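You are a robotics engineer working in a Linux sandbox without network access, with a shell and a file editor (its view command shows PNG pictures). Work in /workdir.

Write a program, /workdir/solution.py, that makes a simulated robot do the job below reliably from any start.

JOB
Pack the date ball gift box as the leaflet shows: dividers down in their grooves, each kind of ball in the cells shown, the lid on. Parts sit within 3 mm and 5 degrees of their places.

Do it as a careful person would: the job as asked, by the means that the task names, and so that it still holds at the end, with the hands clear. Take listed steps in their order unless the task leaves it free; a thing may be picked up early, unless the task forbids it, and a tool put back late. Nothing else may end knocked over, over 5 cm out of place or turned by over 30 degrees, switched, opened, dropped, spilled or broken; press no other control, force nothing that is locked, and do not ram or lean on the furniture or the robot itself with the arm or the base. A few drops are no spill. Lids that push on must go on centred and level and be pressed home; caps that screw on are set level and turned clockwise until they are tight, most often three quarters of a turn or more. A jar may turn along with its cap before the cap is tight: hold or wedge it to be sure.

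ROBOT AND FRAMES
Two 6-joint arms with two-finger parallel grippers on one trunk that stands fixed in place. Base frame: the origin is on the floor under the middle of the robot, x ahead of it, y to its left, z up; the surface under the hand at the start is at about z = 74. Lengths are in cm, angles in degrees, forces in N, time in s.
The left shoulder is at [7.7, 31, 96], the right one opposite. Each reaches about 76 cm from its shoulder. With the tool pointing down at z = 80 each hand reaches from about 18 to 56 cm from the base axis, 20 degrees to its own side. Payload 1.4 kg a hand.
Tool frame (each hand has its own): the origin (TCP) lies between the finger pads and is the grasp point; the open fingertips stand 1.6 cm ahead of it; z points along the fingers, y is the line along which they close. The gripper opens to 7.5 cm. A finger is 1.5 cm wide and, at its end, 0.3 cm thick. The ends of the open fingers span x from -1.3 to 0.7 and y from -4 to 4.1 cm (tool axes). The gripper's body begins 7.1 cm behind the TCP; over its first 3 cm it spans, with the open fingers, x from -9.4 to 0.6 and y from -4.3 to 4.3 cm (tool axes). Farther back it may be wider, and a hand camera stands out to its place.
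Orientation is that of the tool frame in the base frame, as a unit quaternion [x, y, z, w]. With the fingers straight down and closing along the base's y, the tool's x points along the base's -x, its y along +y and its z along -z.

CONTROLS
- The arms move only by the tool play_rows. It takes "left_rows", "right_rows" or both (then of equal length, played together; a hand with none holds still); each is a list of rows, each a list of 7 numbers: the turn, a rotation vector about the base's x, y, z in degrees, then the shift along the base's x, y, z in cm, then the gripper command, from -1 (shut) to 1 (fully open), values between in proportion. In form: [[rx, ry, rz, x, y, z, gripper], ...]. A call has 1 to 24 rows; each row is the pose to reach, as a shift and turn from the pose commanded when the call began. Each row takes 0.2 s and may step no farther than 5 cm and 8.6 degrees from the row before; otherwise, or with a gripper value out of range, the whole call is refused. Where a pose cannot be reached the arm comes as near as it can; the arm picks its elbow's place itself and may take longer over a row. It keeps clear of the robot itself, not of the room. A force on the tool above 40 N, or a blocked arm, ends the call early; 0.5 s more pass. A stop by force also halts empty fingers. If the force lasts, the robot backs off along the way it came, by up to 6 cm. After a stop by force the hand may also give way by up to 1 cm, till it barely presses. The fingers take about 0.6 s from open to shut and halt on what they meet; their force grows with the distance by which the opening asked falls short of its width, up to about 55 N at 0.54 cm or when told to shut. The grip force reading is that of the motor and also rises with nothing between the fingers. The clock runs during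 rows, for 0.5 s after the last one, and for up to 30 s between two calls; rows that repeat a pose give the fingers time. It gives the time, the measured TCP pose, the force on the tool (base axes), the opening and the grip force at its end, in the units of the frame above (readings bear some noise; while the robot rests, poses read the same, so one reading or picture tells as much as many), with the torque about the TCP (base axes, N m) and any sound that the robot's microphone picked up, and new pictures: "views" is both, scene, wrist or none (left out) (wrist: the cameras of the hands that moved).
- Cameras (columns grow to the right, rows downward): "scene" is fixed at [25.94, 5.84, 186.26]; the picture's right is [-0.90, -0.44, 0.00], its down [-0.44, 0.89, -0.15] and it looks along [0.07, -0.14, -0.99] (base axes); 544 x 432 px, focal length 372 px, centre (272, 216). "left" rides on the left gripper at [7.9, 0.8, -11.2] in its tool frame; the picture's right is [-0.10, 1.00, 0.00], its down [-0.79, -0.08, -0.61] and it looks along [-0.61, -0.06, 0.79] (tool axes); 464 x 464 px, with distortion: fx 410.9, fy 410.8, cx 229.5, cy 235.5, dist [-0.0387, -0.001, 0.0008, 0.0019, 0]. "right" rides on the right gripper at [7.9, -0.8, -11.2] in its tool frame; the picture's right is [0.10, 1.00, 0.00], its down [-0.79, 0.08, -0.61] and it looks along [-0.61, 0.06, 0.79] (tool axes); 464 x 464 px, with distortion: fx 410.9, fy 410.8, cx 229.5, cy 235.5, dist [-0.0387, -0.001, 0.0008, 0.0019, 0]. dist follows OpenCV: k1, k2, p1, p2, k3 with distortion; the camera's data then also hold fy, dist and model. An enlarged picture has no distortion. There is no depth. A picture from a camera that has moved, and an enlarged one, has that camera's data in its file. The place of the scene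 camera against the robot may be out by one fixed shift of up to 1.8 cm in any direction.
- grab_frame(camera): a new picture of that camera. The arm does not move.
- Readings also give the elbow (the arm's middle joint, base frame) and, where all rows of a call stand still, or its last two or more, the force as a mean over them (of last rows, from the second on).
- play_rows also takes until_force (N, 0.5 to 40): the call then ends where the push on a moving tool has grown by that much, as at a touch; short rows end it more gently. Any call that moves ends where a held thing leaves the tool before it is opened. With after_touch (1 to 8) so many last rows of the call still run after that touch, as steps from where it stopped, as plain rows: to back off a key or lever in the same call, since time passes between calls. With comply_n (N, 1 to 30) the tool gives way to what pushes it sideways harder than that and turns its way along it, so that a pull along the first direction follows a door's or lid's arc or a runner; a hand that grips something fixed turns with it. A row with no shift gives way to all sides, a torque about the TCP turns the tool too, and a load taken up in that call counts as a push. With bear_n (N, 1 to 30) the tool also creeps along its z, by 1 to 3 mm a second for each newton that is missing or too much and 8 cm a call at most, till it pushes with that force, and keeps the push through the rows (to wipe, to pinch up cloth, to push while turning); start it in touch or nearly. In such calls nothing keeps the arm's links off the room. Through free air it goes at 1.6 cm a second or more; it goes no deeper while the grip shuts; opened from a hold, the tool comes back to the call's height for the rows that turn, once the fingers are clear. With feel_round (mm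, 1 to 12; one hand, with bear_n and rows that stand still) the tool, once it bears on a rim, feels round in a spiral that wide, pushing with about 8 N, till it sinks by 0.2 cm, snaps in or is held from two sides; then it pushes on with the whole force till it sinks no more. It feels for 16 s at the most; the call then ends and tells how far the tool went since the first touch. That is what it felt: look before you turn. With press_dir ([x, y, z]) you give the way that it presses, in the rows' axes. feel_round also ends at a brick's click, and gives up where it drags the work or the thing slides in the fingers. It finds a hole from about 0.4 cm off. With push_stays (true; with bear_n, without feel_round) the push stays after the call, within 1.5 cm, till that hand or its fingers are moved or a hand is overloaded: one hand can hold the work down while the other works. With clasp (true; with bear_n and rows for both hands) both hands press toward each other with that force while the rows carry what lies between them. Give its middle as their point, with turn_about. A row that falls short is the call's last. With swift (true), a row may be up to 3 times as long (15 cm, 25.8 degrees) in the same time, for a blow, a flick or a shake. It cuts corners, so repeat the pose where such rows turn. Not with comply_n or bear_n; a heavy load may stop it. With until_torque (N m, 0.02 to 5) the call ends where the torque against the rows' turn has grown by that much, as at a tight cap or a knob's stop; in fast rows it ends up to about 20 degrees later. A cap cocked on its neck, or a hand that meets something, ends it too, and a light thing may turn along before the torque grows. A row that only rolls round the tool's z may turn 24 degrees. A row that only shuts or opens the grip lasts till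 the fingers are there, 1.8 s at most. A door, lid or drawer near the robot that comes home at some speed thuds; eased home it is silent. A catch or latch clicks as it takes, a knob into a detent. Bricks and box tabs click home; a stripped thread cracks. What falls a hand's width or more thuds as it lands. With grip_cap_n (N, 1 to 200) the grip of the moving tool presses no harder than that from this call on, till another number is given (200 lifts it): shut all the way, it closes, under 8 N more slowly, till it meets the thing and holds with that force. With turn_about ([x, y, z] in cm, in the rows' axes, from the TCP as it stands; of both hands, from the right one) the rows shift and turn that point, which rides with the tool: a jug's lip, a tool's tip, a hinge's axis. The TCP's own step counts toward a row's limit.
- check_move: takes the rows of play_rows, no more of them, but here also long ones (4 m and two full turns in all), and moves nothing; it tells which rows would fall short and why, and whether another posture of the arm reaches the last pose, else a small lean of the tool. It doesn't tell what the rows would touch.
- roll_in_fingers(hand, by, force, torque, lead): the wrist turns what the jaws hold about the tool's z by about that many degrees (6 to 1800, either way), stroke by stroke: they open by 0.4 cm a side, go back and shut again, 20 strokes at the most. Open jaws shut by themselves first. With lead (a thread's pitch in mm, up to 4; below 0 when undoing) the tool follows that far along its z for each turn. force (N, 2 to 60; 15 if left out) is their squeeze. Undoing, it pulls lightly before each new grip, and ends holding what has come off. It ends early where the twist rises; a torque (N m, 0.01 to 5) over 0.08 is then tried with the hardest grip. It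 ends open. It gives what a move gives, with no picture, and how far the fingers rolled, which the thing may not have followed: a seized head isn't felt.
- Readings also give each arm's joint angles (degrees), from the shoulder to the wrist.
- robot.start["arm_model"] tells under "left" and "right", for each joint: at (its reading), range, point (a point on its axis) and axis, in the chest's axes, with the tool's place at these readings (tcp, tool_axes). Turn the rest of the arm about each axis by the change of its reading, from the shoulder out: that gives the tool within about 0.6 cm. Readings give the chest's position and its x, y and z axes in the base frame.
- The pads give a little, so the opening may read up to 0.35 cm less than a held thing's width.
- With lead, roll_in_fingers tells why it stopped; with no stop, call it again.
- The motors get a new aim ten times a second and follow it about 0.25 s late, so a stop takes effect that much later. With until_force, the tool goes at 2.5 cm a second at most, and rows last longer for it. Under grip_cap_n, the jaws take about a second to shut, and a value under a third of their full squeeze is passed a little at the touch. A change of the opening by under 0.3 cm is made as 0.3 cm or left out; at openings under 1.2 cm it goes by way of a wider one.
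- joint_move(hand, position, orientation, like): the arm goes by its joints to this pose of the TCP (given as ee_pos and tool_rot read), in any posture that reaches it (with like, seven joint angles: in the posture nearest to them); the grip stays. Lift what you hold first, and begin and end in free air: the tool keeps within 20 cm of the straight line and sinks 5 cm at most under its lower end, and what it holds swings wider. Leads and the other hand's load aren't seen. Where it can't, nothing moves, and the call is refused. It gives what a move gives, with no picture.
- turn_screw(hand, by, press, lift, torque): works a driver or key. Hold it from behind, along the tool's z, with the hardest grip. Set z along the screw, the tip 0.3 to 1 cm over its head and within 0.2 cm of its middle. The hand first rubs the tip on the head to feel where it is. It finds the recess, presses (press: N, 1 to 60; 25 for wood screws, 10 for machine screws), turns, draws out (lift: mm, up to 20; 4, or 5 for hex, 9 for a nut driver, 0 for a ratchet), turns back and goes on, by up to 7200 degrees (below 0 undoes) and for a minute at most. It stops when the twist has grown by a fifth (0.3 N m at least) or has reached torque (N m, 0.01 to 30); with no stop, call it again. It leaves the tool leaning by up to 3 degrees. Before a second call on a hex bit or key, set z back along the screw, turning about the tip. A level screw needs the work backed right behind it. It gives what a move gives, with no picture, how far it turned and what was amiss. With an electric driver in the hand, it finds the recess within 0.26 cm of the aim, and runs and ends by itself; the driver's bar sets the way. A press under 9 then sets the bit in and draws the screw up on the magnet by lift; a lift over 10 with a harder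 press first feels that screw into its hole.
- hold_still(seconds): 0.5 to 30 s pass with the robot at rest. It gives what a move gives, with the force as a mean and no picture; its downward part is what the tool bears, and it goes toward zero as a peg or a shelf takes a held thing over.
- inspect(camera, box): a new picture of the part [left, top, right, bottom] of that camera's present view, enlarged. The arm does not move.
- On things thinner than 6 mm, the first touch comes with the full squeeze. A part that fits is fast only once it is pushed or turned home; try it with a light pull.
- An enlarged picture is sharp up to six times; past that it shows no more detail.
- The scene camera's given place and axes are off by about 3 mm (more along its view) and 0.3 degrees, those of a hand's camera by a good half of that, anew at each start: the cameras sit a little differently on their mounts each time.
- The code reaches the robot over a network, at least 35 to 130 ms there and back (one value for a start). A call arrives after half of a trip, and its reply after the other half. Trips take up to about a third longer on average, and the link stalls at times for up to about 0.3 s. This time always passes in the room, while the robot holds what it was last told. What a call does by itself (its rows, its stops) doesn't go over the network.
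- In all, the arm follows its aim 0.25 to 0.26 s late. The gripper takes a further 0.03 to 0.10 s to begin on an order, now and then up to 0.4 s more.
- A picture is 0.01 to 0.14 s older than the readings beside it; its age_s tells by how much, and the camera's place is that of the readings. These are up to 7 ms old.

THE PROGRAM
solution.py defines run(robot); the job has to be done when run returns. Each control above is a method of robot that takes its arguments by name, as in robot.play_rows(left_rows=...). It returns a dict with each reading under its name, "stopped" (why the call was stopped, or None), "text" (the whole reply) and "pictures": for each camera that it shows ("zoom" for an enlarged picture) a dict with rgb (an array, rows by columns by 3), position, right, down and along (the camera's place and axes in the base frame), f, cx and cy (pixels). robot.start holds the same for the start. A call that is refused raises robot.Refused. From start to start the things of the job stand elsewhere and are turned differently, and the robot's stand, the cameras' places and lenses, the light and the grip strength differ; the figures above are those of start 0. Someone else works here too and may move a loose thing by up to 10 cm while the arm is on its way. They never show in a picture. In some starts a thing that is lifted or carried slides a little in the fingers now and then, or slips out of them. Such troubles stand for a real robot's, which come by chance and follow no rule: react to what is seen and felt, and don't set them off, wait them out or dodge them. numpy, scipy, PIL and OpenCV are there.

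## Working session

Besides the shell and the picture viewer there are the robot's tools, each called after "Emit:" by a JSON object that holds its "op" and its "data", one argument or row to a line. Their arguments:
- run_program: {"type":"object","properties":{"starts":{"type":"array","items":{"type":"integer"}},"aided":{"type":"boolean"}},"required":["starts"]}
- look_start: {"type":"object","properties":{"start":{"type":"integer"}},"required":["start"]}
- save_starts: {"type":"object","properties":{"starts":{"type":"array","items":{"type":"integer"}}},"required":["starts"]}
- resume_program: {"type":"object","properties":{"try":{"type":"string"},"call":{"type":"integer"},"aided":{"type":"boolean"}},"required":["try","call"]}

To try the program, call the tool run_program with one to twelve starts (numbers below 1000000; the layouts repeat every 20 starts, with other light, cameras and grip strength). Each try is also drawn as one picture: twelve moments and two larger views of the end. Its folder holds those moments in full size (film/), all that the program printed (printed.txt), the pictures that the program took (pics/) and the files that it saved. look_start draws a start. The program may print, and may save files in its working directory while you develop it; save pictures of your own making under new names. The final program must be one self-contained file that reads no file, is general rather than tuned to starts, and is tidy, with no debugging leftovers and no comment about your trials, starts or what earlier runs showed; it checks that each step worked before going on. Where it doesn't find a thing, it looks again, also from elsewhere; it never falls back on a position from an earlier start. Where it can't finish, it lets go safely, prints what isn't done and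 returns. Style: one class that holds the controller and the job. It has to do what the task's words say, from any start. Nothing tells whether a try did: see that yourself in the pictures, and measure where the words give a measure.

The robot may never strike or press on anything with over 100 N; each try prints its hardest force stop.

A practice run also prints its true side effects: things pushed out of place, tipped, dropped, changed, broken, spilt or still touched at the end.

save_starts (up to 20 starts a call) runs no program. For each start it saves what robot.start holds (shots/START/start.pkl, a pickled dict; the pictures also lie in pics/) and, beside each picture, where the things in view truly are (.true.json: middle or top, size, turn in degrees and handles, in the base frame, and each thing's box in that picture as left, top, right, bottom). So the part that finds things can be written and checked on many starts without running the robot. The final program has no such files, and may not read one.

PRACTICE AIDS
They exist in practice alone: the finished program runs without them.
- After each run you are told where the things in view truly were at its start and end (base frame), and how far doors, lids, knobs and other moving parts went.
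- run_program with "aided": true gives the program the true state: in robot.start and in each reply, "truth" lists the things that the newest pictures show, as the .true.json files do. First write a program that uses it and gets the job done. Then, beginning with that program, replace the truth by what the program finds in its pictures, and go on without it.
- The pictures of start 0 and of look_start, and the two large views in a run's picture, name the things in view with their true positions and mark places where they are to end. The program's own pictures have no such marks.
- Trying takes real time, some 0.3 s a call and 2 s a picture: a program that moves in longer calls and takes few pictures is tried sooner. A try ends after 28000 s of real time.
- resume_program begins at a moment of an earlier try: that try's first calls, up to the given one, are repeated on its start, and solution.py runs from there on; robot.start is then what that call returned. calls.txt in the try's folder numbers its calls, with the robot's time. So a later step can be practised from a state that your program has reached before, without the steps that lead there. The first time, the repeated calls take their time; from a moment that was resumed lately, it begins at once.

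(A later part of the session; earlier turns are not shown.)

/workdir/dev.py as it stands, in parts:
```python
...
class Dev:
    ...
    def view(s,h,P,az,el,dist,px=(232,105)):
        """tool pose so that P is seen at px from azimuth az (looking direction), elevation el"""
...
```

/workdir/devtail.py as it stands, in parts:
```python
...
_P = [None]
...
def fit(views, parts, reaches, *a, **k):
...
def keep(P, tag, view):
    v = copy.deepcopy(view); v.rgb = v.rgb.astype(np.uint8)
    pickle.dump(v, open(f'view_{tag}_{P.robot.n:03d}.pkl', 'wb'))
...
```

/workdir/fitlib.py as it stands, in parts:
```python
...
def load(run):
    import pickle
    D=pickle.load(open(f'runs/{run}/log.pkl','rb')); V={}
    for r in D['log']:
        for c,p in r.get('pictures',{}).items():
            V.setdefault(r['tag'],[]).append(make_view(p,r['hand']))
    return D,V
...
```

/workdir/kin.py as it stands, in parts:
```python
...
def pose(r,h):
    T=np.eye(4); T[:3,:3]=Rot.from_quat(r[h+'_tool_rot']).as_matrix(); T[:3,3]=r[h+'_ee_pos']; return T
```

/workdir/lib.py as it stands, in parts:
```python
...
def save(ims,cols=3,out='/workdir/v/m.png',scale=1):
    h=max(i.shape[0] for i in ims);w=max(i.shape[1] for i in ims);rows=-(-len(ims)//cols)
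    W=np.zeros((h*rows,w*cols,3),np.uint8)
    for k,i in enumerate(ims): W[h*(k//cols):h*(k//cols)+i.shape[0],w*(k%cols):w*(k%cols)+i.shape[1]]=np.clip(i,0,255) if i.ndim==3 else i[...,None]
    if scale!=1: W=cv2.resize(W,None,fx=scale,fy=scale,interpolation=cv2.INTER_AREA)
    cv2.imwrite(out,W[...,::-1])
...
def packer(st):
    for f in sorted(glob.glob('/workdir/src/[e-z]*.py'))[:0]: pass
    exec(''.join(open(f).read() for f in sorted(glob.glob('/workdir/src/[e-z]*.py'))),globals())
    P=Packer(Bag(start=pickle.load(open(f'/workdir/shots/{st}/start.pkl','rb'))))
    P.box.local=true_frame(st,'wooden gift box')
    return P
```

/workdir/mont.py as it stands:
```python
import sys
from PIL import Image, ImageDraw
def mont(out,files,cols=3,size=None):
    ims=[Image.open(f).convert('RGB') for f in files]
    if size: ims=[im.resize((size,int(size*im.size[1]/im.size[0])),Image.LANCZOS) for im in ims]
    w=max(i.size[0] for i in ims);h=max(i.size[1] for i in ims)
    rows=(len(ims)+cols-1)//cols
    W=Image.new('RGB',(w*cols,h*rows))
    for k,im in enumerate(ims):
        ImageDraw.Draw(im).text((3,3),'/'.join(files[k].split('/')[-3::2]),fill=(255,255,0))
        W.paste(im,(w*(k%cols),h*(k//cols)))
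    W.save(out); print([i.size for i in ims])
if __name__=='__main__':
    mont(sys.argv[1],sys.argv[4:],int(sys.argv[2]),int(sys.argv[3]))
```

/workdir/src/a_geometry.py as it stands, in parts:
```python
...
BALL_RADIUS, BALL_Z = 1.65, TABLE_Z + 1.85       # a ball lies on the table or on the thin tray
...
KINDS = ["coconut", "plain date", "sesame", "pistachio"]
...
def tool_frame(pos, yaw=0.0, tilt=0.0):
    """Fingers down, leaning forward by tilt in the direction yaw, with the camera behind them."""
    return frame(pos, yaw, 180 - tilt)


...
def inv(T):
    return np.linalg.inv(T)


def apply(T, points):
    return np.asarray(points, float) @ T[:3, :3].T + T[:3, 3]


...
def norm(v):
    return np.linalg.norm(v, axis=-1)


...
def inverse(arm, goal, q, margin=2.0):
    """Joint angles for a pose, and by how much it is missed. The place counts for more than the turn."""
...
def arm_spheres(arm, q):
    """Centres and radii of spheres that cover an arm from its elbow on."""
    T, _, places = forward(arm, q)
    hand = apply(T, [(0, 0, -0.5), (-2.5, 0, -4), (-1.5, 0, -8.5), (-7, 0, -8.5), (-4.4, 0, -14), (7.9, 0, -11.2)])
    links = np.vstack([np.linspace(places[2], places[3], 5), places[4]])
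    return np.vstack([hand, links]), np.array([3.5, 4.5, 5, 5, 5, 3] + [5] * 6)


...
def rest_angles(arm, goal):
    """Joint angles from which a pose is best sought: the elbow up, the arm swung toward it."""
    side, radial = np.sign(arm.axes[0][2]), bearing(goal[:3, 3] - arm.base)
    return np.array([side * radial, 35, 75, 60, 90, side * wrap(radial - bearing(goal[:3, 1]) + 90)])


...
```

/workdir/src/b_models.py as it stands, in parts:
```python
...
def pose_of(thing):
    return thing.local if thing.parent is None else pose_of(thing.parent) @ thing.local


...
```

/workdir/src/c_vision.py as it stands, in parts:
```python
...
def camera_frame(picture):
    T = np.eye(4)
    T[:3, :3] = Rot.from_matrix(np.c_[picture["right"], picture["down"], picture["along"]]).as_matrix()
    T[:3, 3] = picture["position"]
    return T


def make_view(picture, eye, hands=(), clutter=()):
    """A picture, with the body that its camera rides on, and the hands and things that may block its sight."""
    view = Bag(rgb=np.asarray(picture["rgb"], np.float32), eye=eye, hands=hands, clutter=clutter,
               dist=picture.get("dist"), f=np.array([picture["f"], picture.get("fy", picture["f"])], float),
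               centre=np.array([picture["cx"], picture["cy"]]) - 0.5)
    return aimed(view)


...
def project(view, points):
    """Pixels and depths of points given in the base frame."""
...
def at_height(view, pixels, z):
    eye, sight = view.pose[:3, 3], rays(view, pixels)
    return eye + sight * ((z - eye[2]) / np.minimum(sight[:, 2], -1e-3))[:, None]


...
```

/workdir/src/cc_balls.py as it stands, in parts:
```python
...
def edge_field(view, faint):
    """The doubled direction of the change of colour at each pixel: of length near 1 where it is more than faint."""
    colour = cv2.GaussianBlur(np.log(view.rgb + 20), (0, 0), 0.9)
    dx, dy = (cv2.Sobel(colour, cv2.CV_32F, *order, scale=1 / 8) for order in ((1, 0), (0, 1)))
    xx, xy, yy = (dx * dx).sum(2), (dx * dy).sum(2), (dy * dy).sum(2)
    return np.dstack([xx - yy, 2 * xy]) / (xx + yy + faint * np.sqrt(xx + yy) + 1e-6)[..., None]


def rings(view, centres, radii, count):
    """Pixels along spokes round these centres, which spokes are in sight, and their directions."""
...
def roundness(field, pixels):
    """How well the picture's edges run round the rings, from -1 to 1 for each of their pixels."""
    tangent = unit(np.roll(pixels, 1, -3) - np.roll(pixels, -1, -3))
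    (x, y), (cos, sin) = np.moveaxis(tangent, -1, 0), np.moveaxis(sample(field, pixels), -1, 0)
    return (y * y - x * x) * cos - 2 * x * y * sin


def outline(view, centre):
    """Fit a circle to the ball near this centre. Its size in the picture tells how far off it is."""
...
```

```bash
cd /workdir && python3 - <<'E'
import pickle,re,collections
o=pickle.load(open('runs/025_start11/reach.pkl','rb'))
print(o[2][-1][:500])
tab=collections.defaultdict(list)
for n,b,z,t,tb,txt in o:
    m=re.findall(r"row (\d): ([^;]*); short by ([\d.]+) cm",txt)
    s=' '.join((f'{10+float(d):.0f}' if r=='2' else f'R1:{d}')+('B' if 'body' in w else 'j') for r,w,d in m) or '-'
    tab[n,b,z].append(s)
print('tilt -20,0,14,35 | turn 60,-60,90,-90')
for k,v in tab.items(): print(k,v)
E
```

```text
left hand would fall short: row 2 (row 2: the arm would meet the robot's body; short by 23.7 cm and 0.0 degrees; no clear posture reaches the last pose from here)
tilt -20,0,14,35 | turn 60,-60,90,-90
('left', -60, 76.5) ['30B', '32B', '34B', 'R1:11.4B', '22B', 'R1:9.6B', '28B', 'R1:12.3B']
('left', -60, 81) ['30B', '32B', '33B', 'R1:1.9B', '22B', 'R1:1.7B', '28B', 'R1:3.6B']
('left', -60, 86) ['29B', '28B', '28B', '28B', '22B', '30B', '26B', '28B']
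('left', -60, 92) ['R1:5.4j', '13B', '18B', '22B', '12B', '12B', '13B', '12B']
('left', -30, 76.5) ['15B', '16B', '25B', '27B', '16B', '19B', '18B', '24B']
('left', -30, 81) ['16B', '17B', '17B', '27B', '16B', '19B', '18B', '22B']
('left', -30, 86) ['15B', '16B', '20B', '20B', '15B', '17B', '16B', '17B']
('left', -30, 92) ['R1:5.9j', '13B', '17B', '22B', '12B', '12B', '13B', '12B']
('left', 0, 76.5) ['-', '14B', '23B', '26B', '16B', '16B', '17B', '17B']
('left', 0, 81) ['12B', '16B', '17B', '26B', '16B', '16B', '16B', '16B']
('left', 0, 86) ['12B', '17B', '20B', '20B', '14B', '14B', '15B', '15B']
('left', 0, 92) ['R1:6.8j', '13B', '17B', '22B', '12B', '12B', '13B', '13B']
('left', 30, 76.5) ['15B', '16B', '25B', '28B', '19B', '16B', '22B', '18B']
('left', 30, 81) ['16B', '16B', '17B', '28B', '19B', '16B', '22B', '18B']
('left', 30, 86) ['16B', '17B', '20B', '20B', '17B', '15B', '17B', '17B']
('left', 30, 92) ['R1:5.8j', '13B', '17B', '22B', '12B', '12B', '13B', '13B']
('right', 0, 76.5) ['-', '14B', '23B', '26B', '16B', '16B', '17B', '17B']
('right', 0, 81) ['12B', '16B', '17B', '26B', '16B', '16B', '16B', '16B']
('right', 0, 86) ['12B', '17B', '20B', '20B', '14B', '14B', '15B', '15B']
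('right', 0, 92) ['R1:6.9j', '13B', '17B', '22B', '12B', '12B', '13B', '13B']
('right', 45, 76.5) ['20B', '21B', '27B', '30B', '27B', '18B', '30B', '21B']
('right', 45, 81) ['20B', '21B', '22B', '30B', '25B', '18B', '28B', '21B']
('right', 45, 86) ['20B', '19B', '20B', '20B', '21B', '17B', '20B', '19B']
('right', 45, 92) ['R1:5.9j', '13B', '17B', '22B', '12B', '12B', '12B', '13B']
```

```bash
cd /workdir && cat > an27.py <<'E'
from lib import *
import re
P=packer(11); o=pickle.load(open('runs/025_start11/reach.pkl','rb'))
D=[]
for n,b,z,t,tb,txt in o:
    m=re.findall(r"row (\d): ([^;]*); short by ([\d.]+) cm",txt)
    if m and m[0][0]=='2' and 'body' in m[0][1]:
        arm=getattr(P,n); d=np.array([np.cos(np.radians(b)),np.sin(np.radians(b)),0])
        T=tool_frame(np.r_[arm.base[:2],z]+(10+float(m[0][2]))*d,b+tb,t)
        D.append((arm,T,(n[0],b,z,t,tb,10+float(m[0][2]))))
print(len(D),P.left.base)
def room(arm,T,X=17.3,Z=84.3,R=6.5,Y=10,ZT=90):
    c,r=arm_spheres(arm,inverse(arm,T,rest_angles(arm,T))[0]); c,r=c[:6],r[:6]
    plate=norm(np.maximum(c[:,[0,2]]-[X,Z],0))-r
    trunk=norm(np.maximum(np.abs(c)-[X,Y,ZT],0))-r
    post=norm(c[:,:2]-arm.base[:2])-R-r
    return np.array([plate,trunk,post])
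rows=[]
for arm,T,k in D:
    g=room(arm,T); i=np.unravel_index(g.argmin(),g.shape); rows.append((g.min(),i,k))
rows.sort(key=lambda r:-r[0])
print(np.percentile([r[0] for r in rows],[0,10,50,90,100]))
for r in rows[:14]+rows[-8:]: print(round(r[0],1),*map(int,r[1]),r[2])
E
python3 an27.py
```

```text
178 [ 6.01 30.   91.9 ]
[-4.3  -2.6  -0.46  1.03  1.59]
1.6 2 2 ('l', -60, 92, 0, 90, 13.0)
1.6 0 3 ('l', 30, 81, 0, 90, 21.7)
1.5 2 2 ('l', 0, 92, 0, 90, 12.9)
1.5 2 2 ('r', 0, 92, 0, -90, 12.9)
1.4 2 2 ('l', -30, 92, 0, 90, 12.8)
1.3 2 5 ('l', -30, 92, 0, -60, 12.3)
1.3 2 2 ('r', 0, 92, 0, 90, 12.7)
1.3 2 2 ('l', 30, 92, 0, 90, 12.7)
1.3 2 2 ('r', 45, 92, 0, -90, 12.7)
1.2 2 2 ('l', 30, 92, 0, -90, 12.6)
1.2 2 2 ('l', 0, 92, 0, -90, 12.6)
1.1 2 5 ('l', -60, 92, 0, 60, 12.1)
1.1 2 2 ('l', -30, 92, 0, -90, 12.5)
1.1 2 2 ('r', 45, 92, 0, 90, 12.5)
-3.5 0 2 ('l', -60, 76.5, 0, 60, 22.2)
-4.0 2 5 ('l', -60, 92, 0, 0, 13.4)
-4.0 2 5 ('l', 0, 92, 0, 0, 13.4)
-4.0 2 5 ('l', 30, 92, 0, 0, 13.4)
-4.0 2 5 ('r', 0, 92, 0, 0, 13.4)
-4.1 2 5 ('l', -30, 92, 0, 0, 13.3)
-4.1 1 1 ('l', -60, 86, 0, -90, 27.7)
-4.3 2 5 ('r', 45, 92, 0, 0, 13.1)
```

```bash
cd /workdir && grep -h -E "^(== place_ball|take |place_ball \[|rests|took True)" runs/024_start16/dev.txt runs/024_start11/dev.txt | cut -c1-110 | awk '/^==/{printf "\n%s %s |",$3,$4;next} /^take/{printf " %s",$2;next} /^took/{next} {sub(/place_ball/,"pre"); gsub(/ +/," "); printf " %s",$0}' | head -18
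```

```text
28 2 | right
28 2 | right pre [-0.02 0.05 -0.01] rests [ 0.32 0.17 -0. ]
35 3 | right pre [-0. -0.03 -0.01] rests [ 0.18 0.05 -0. ]
35 0 | left pre [ 0. -0.12 0.03] true [ 0.59 -0.25 -0.15] rests [ 0.43 -0.54 -0. ] true [ 0.33 -0.55 0.1 ]
35 1 | left pre [-0.17 -0.1 -0.13] rests [-0.12 0.01 -0. ] left
28 5 | right pre [-0.05 -0.04 0.07] true [-0. -0.1 0. ] rests [ 0.01 -0.04 -0. ] true [ 0.01 -0.09 0. ] left
28 4 | right pre [-0.02 0.03 0.08] true [0.18 0.08 0. ] rests [-0.14 -0.33 -0. ] true [-0.41 -0.41 0. ]
28 6 | left pre [-0.05 0. 0.18] true [ 0.35 -0.1 -0.1 ] rests [-0.5 0.16 0. ] true [-0.72 0.26 0.1 ]
35 7 | left pre [-0.01 -0.05 -0.14] true [ 0.25 -0.19 -0.15] rests [ 0.03 0.18 -0. ] true [-0.19 0.48 0.1 ]
35 8 | left
35 8 | left pre [-0.09 0.02 -0.1 ] true [ 0.43 -0.14 -0.25] rests [-0.09 0.39 -0. ] true [-0.25 0.57 0.1 ]
35 9 | left pre [ 0.03 -0.08 -0.04] true [ 0.27 -0.18 -0.05] rests [ 0.07 -0.2 -0. ] true [ 0.03 -0.22 0. ] left
21 10 | right pre [-0.15 0.03 -0.13] true [-0.05 -0.02 -0.24] rests [ 0.06 0.07 -0. ] true [-0.05 0.07 0. ] left
28 11 | right pre [-0.21 0.04 -0.03] true [ 0.01 0.06 -0.2 ] rests [ 0.02 0.08 -0. ] true [-0.1 0.06 0. ]
7 1 | left pre [ 0.03 -0.07 0.22] rests [ 0.05 -0.05 -0. ]
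0 0 | left pre [-0.14 0.03 0.07] true [ 0.18 -0.07 -0.4 ] rests [ 0.16 -0.01 0. ] true [ 0. -0.06 0. ]
14 2 | left
```

```bash
cd /workdir && python3 - <<'E'
import pickle,numpy as np
log=pickle.load(open('/workdir/runs/024_start16/log.pkl','rb'))
import re
t=open('/workdir/runs/024_start16/dev.txt').read()
cps=[(int(a),b) for a,b in re.findall(r'== checkpoint (\d+)\n== (.*)',t)]
for (a,name),(b,_) in zip(cps,cps[1:]):
    if a not in (388,461,510,541,566,606,632,682): continue
    T=[(n+1,r['truth']) for n,(nm,kw,r) in enumerate(log) if a<=n<b and r.get('truth')]
    hi=[(n,i) for n,tr in T for i,x in enumerate(tr) if 'ball' in x['name'] and x['centre'][2]>77]
    if not hi: continue
    key=[x for n,tr in T for x in tr if 'ball' in x['name'] and x['centre'][2]>77][0]
    print(a,name,key['name'],key['size']); i=hi[0][1]; last=None; s=''
    for n,tr in T:
        x=tr[i]; cur=(x['centre'][2]>77,x['tilt'],x['centre'][2]<78.2)
        if x['name']==key['name'] and (last is None or cur[0]!=last[0] or abs(cur[1]-last[1])>2 or n==b-2): s+=f" c{n} {x['centre']} y{x['yaw']:.0f} t{x['tilt']};"; last=cur
    print('   ',s)
E
```

```text
388 place_ball 35 0 coconut ball [3.4, 3.3, 3.2]
     c389 [48.3, 9.4, 76.0] y-8 t0; c397 [48.4, 9.6, 79.7] y-10 t1; c410 [48.3, -3.9, 76.5] y-24 t4;
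461 place_ball 28 5 plain date ball [3.4, 3.3, 3.2]
     c462 [35.2, 9.8, 76.0] y33 t0; c472 [35.1, 9.7, 79.6] y33 t1; c489 [46.8, -26.4, 76.4] y-15 t0;
510 place_ball 28 4 coconut ball [3.4, 3.3, 3.2]
     c511 [34.0, 10.4, 76.0] y-133 t44; c520 [33.7, 10.6, 76.1] y-134 t51; c521 [33.6, 10.5, 79.9] y-134 t51; c539 [46.6, -22.1, 76.4] y178 t44;
541 place_ball 28 6 sesame ball [3.4, 3.3, 3.2]
     c542 [36.4, 19.1, 76.0] y125 t0; c550 [36.4, 19.4, 80.1] y126 t2; c564 [42.7, -2.8, 76.5] y101 t32;
566 place_ball 35 7 pistachio ball [3.4, 3.3, 3.2]
     c567 [43.3, 22.0, 76.0] y-127 t0; c577 [43.1, 22.2, 80.0] y-126 t1; c589 [43.0, -7.2, 76.5] y-162 t26;
606 place_ball 35 8 coconut ball [3.4, 3.3, 3.2]
     c607 [55.3, 28.9, 75.6] y172 t0; c615 [55.1, 29.2, 79.1] y174 t1; c630 [42.7, -11.7, 76.5] y125 t31;
632 place_ball 35 9 plain date ball [3.4, 3.3, 3.2]
     c633 [49.0, 14.9, 76.0] y-28 t0; c641 [48.9, 15.2, 79.8] y-27 t0; c652 [42.4, -16.7, 78.1] y-62 t3; c664 [42.7, -17.1, 76.4] y-62 t0;
682 place_ball 21 10 sesame ball [3.4, 3.3, 3.2]
     c683 [35.5, 9.6, 76.0] y153 t0; c696 [35.3, 9.5, 79.4] y153 t1; c712 [42.4, -21.4, 76.4] y113 t0;
```

```bash
cd /workdir && cat > an28.py <<'E'
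from lib import *
import re
def cases(d):
    t=open(f'runs/{d}/dev.txt').read().split('\n'); out=[]
    for i,l in enumerate(t):
        if l.startswith('place_ball [') and 'true' in l:
            n=int([re.search(r'fit(\d+)',x).group(1) for x in t[i-3:i] if x.startswith(' fit')][-1])
            pre,true=[np.array(x.split(),float) for x in re.findall(r'\[([^\]]*)\]',l)]
            views,parts,reaches,a,k=pickle.load(open(f'runs/{d}/fit{n:03d}.pkl','rb'))
            for v in views: v.rgb=v.rgb.astype(np.float32)
            fit(views,parts,reaches,*a,**k)
            ball=[b for b in views[0].clutter if b.parent is views[0].eye][0]
            out.append((n,views,ball,pre,true))
    return out
if __name__=='__main__':
  ims=[]
  for n,views,ball,pre,true in cases('024_start16')+cases('024_start11'):
    v=views[1]; c=pose_of(ball)[:3,3]; p=project(v,c)[0].astype(int)
    im=255*(v.rgb/255)**0.7; im[v.blind>0]+=(0,0,40)
    for q in rings(v,c,[BALL_RADIUS],36)[0][:,0]: cv2.circle(im,tuple(q.round().astype(int)),1,(0,255,0),-1)
    ims.append(cv2.resize(im[max(p[1]-60,0):p[1]+60,max(p[0]-60,0):p[0]+60],(240,240),interpolation=cv2.INTER_CUBIC))
  save(ims,5)
E
python3 an28.py
```

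```text
(no output)
```

View /workdir/v/m.png

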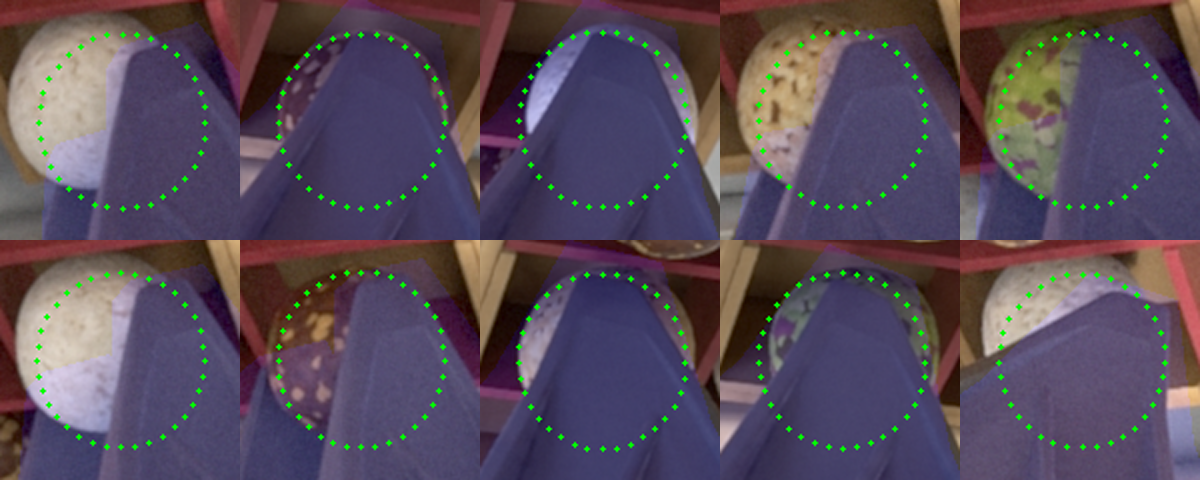

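```bash
cd /workdir && cat > an29.py <<'E'
from an28 import *
def trace(views, centre, faint=0.05, power=2, blur=0.03, R=BALL_RADIUS):
    grid = np.array(list(product(np.linspace(-1, 1, 11), repeat=3)))
    fields = [cv2.GaussianBlur(edge_field(view, faint), (0, 0), blur * view.f[0] / norm(centre - view.pose[:3, 3])) for view in views]
    for reach in (0.7, 0.2):
        centres = centre + reach * grid
        match = [roundness(field, rings(view, centres, [R], 60)[0]) for view, field in zip(views, fields)]
        score=(np.maximum(match, 0) ** power).sum((0, 2, 3))
        centre = centres[score.argmax()]
    return centre,[(np.maximum(m[score.argmax()],0)**power).mean().round(2) for m in match]
Cs=cases('024_start16')+cases('024_start11')
heads=[]
for opt in (dict(),dict(faint=0.02),dict(faint=0.1),dict(power=1),dict(blur=0.06),dict(R=1.62)):
  E=[]
  for n,views,ball,pre,true in Cs:
    c=pose_of(ball)[:3,3]; t=time.time(); c2,sc=trace(views,c,**opt)
    Rb=pose_of(ball)[:3,:3]; est=pre+Rb.T@(c2-c); E.append(est-true)
    if not opt: print(n,KINDS[ball.kind][:5],'pre',pre,'est',est,'true',true,'hand',apply(inv(views[0].eye.local),c2),*sc,round(time.time()-t,2))
  E=np.array(E); print(opt,E.mean(0),E.std(0),np.abs(E).max(0))
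E
python3 an29.py
```

```text
225 cocon pre [ 0.   -0.12  0.03] est [ 0.66 -0.18 -0.21] true [ 0.59 -0.25 -0.15] hand [-0.73 -0.06  1.96] 0.43 0.38 0.1
243 plain pre [-0.05 -0.04  0.07] est [-0.09 -0.07  0.07] true [-0.  -0.1  0. ] hand [-0.08  0.06  0.84] 0.37 0.15 0.1
252 cocon pre [-0.02  0.03  0.08] est [ 0.18  0.08 -0.02] true [0.18 0.08 0.  ] hand [-0.11  0.1   1.03] 0.44 0.34 0.1
260 sesam pre [-0.05  0.    0.18] est [ 0.4   0.   -0.05] true [ 0.35 -0.1  -0.1 ] hand [-0.45 -0.03  1.64] 0.32 0.28 0.09
268 pista pre [-0.01 -0.05 -0.14] est [ 0.3  -0.03 -0.24] true [ 0.25 -0.19 -0.15] hand [-0.28  0.03  1.36] 0.37 0.25 0.09
280 cocon pre [-0.09  0.02 -0.1 ] est [ 0.44  0.03 -0.31] true [ 0.43 -0.14 -0.25] hand [-0.53  0.04  1.73] 0.34 0.41 0.1
289 plain pre [ 0.03 -0.08 -0.04] est [ 0.14 -0.07 -0.08] true [ 0.27 -0.18 -0.05] hand [ 0.1  -0.03  1.03] 0.39 0.11 0.1
297 sesam pre [-0.15  0.03 -0.13] est [-0.2   0.   -0.09] true [-0.05 -0.02 -0.24] hand [-0.07  0.05  0.81] 0.44 0.19 0.1
306 pista pre [-0.21  0.04 -0.03] est [-0.02  0.09 -0.16] true [ 0.01  0.06 -0.2 ] hand [-0.14  0.1   1.28] 0.31 0.21 0.1
160 cocon pre [-0.14  0.03  0.07] est [ 0.28  0.03 -0.43] true [ 0.18 -0.07 -0.4 ] hand [-0.84 -0.07  1.95] 0.51 0.21 0.1
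{} [-0.01  0.08  0.  ] [0.08 0.06 0.07] [0.15 0.17 0.15]
{'faint': 0.02} [-0.01  0.07 -0.01] [0.08 0.06 0.07] [0.15 0.16 0.15]
{'faint': 0.1} [ 0.    0.08 -0.01] [0.08 0.06 0.07] [0.15 0.19 0.15]
{'power': 1} [ 0.01  0.07 -0.02] [0.07 0.06 0.07] [0.15 0.17 0.15]
{'blur': 0.06} [ 0.04  0.08 -0.02] [0.1  0.06 0.08] [0.29 0.17 0.17]
{'R': 1.62} [-0.03  0.08  0.01] [0.18 0.08 0.09] [0.47 0.24 0.17]
```

```bash
cd /workdir && for c in 310 591; do sed -n "/checkpoint $c/,/^took/p" runs/024_start16/dev.txt | cut -c1-150; done; python3 - <<'E'
import re
c=open('/workdir/runs/024_start16/calls.txt').read().split('\n')
print([l[:40] for l in c[311:322]]); print([l[:40] for l in c[592:600]])
E
ls runs/024_start16/pics | grep png | awk -F_ '($1>=340&&$1<=352)||($1>=650&&$1<=665)' | tr '\n' ' '
```

```text
== checkpoint 310
== place_ball 28 2
  l c311 dq[-68.25  22.3  -20.4    5.99  -3.64 -68.07] err[ 0.16  0.25 -0.26 -0.09  0.05  0.04] xyz[ 0.17  0.04 -0.03] sd 0.13 0.78
take right sesame [35.07 12.22 75.85] 28
  r c313 dq[ 98.65  22.72  10.16 -61.05  -0.53  42.47] err[ 0.16 -0.08 -0.17  0.43  0.33 -0.27] xyz[-0.04 -0.04  0.09] sd -0.1 0.97
 pin [34.96 11.86 76.34] seen [-0.14 -0.22  0.24]
  r c315 dq[-0.35  7.08 -2.34 -4.96 -0.43  0.07] err[-0.03 -0.06  0.09 -0.    0.1   0.14] xyz[ 0.01 -0.06 -0.  ] sd -0.09 0.98
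 pin [34.97 11.7  76.45] seen [-0.14 -0.06  0.12] [-0.02 -0.14  0.1 ]
  r c317 dq[-0.14  6.34 -3.33 -3.07 -0.18 -0.36] err[-0.13 -0.19  0.33 -0.19 -0.17  0.02] xyz[ 0.   -0.1   0.02] sd -0.03 1.02
  r c319 dq[-0.   -4.53 -2.47  7.   -0.   -0.  ] err[-0.01  0.3  -0.33 -0.26  0.03 -0.15] xyz[ 0.16  0.17 -0.03] sd -0.12 1.08
took False width 4.8 force 0.1 in hand [34.97 11.7  76.45]
== checkpoint 591
== place_ball 35 8
  r c592 dq[ -9.62   1.1   -1.24   5.83  -2.28 -10.65] err[ 0.16  0.13  0.32 -0.37 -0.04  0.15] xyz[-0.03  0.11 -0.2 ] sd -0.01 0.78
take left coconut [53.4  31.58 75.85] 35
  l c593 dq[-44.88 -17.57  29.15 -12.39   0.82   0.58] err[ 0.14 -0.05  0.01  0.27 -0.    0.01] xyz[-0.1  -0.1  -0.02] sd -0.09 0.9
 pin [53.07 31.64 75.39] seen [ 0.26 -0.   -0.2 ]
  l c595 dq[-0.4   9.63 -3.45 -6.45 -0.19 -0.33] err[ 0.06 -0.12  0.06 -0.06 -0.13 -0.14] xyz[ 0.02 -0.07  0.07] sd -0.05 0.93
  l c597 dq[-0.   -5.31 -2.67  7.98  0.   -0.  ] err[ 0.04  0.08 -0.53  0.5   0.09  0.01] xyz[ 0.12 -0.01  0.14] sd -0.07 0.94
took False width 4.76 force 0.0 in hand [53.07 31.64 75.39]
['312 484.1 s play_rows', '313 485.6 s play_rows', '314 485.7 s grab_frame', '315 487.8 s play_rows', '316 488.0 s grab_frame', '317 490.1 s play_rows', '318 490.3 s grab_frame', '319 492.4 s play_rows', '320 497.9 s play_rows', '321 500.3 s play_rows', '322 505.9 s play_rows']
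['593 954.6 s play_rows', '594 954.8 s grab_frame', '595 957.0 s play_rows', '596 957.2 s grab_frame', '597 959.3 s play_rows', '598 963.9 s play_rows', '599 969.2 s play_rows', '600 969.4 s grab_frame']
340_left.png 345_left.png 347_left.png 349_left.png 351_left.png 651_left.png 655_left.png 657_left.png 659_left.png 661_left.png 664_left.png 
```

```bash
cd /workdir && p=runs/024_start16/pics; python3 - <<'E'
import glob,json,re
from lib import *
fs=sorted(glob.glob('runs/024_start16/pics/*_[lr]*.json'))
fs=[f for f in fs if 'true' not in f]
print(open(fs[5]).read()[:400])
for f in fs:
    j=json.load(open(f))
    t=j.get('time_s') or j.get('t')
    if t and (489<t<491 or 956.5<t<958): print(f,t)
E
```

```text
{"position": [40.23, -14.47, 104.76], "right": [-0.0899, 0.9952, -0.0403], "down": [0.5315, 0.0821, 0.8431], "along": [0.8423, 0.0544, -0.5362], "f": 410.9, "cx": 229.5, "cy": 235.5, "fy": 410.8, "dist": [-0.0387, -0.001, 0.0008, 0.0019, 0], "model": "radial", "age_s": 0.029}
```

```bash
cd /workdir && ls runs/024_start16/pics | grep 'right.png' | awk -F_ '($1>=325&&$1<=375)' | tr '\n' ' '; ls runs/024_start16/pics | grep 'left.png' | awk -F_ '($1>=630&&$1<=660)' | tr '\n' ' '; cat >> devtail.py <<'E'
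_spot = spot_balls
def spot_balls(view, near=None, span=0.0):
    r = _spot(view, near, span)
    if near is not None and not r:
        view.near = near.copy(), span; keep(_P[0], 'miss', view); print('missed', _P[0].robot.n)
    return r
E
```

```text
328_right.png 331_right.png 334_right.png 339_right.png 356_right.png 358_right.png 360_right.png 634_left.png 638_left.png 641_left.png 645_left.png 648_left.png 651_left.png 655_left.png 657_left.png 659_left.png 
```

```bash
cd /workdir && p=runs/024_start16/pics; python3 mont.py v/m.png 3 400 $p/339_right.png $p/638_left.png $p/641_left.png
```

```text
[(400, 400), (400, 400), (400, 400)]
```

View /workdir/v/m.png

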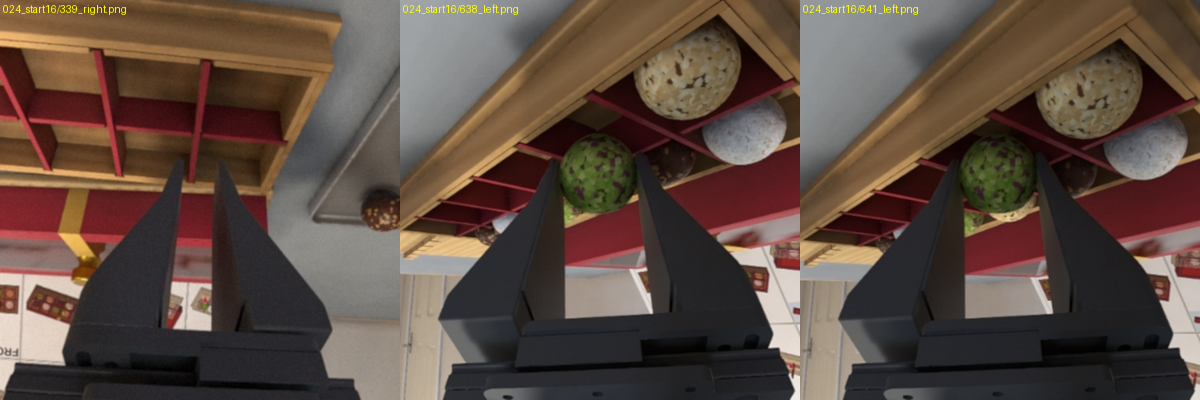

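```bash
cd /workdir && p=runs/024_start16/pics; python3 mont.py v/m.png 3 400 $p/360_right.png $p/655_left.png $p/657_left.png
```

```text
[(400, 400), (400, 400), (400, 400)]
```

View /workdir/v/m.png

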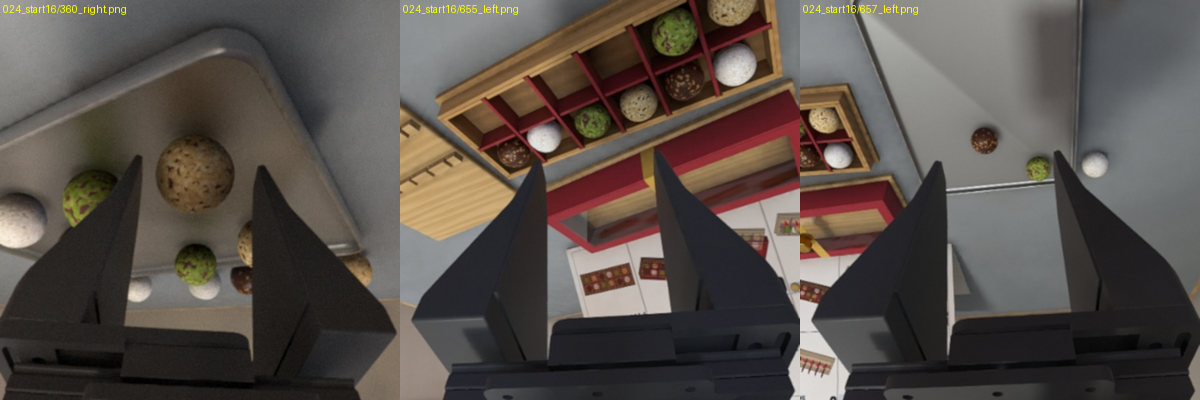

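```bash
cd /workdir && cat > an30.py <<'E'
from lib import *
P=packer(16); ims=[]
for f,arm,near in (('360_right',P.right,(34.97,11.7,76.45)),('651_left',P.left,(53.07,31.64,75.39))):
    j=json.load(open(f'runs/024_start16/pics/{f}.json')); j['rgb']=cv2.imread(f'runs/024_start16/pics/{f}.png')[...,::-1]
    arm.hand.local=camera_frame(j)@inv(arm.hand.mount); arm.hand.width=4.8
    v=make_view(j,arm.hand,[arm.hand])
    for inh in ((-0.2,0,1.15),(-0.2,0,4.65)):
        c=apply(arm.hand.local,inh); print(f,inh,spot_balls(v,c,2.5),outline(v,c))
    c=apply(arm.hand.local,(-0.2,0,1.15 if f[0]=='3' else 4.65))
    fld=edge_field(v,0.01); ims+=[v.rgb[80:330,100:350],np.hypot(*fld.transpose(2,0,1))[80:330,100:350]*255]
    size=v.f[0]/15; g=np.arange(150,300,3.); cs=at_height(v,np.array(list(product(g,g))),c[2])
    px,clear,_=rings(v,cs,[BALL_RADIUS],24)
    for sz in (size,v.f[0] / norm(at_height(v, v.centre * [1, 0.5], c[2])[0] - v.pose[:3, 3])):
        m=roundness(cv2.GaussianBlur(fld,(0,0),0.08*sz),px)[...,0]; s=(m*clear).sum(1)/np.maximum(clear.sum(1),16); print(sz,s.max(),clear[s.argmax()].sum(),cs[s.argmax()]-c)
save(ims,4)
E
python3 an30.py
```

```text
360_right (-0.2, 0, 1.15) [] [35.18 10.37 77.19]
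360_right (-0.2, 0, 4.65) [] None
27.39333333333333 0.5522957324580188 24 [ 0.06 -0.18  0.  ]
38.09366360705305 0.45979330504674126 24 [ 0.06 -0.18  0.  ]
651_left (-0.2, 0, 1.15) [] None
651_left (-0.2, 0, 4.65) [] [55.33 29.02 76.07]
27.39333333333333 0.3939908443103713 24 [-0.25 -0.07  0.  ]
27.417914703977512 0.39388135984606704 24 [-0.25 -0.07  0.  ]
```

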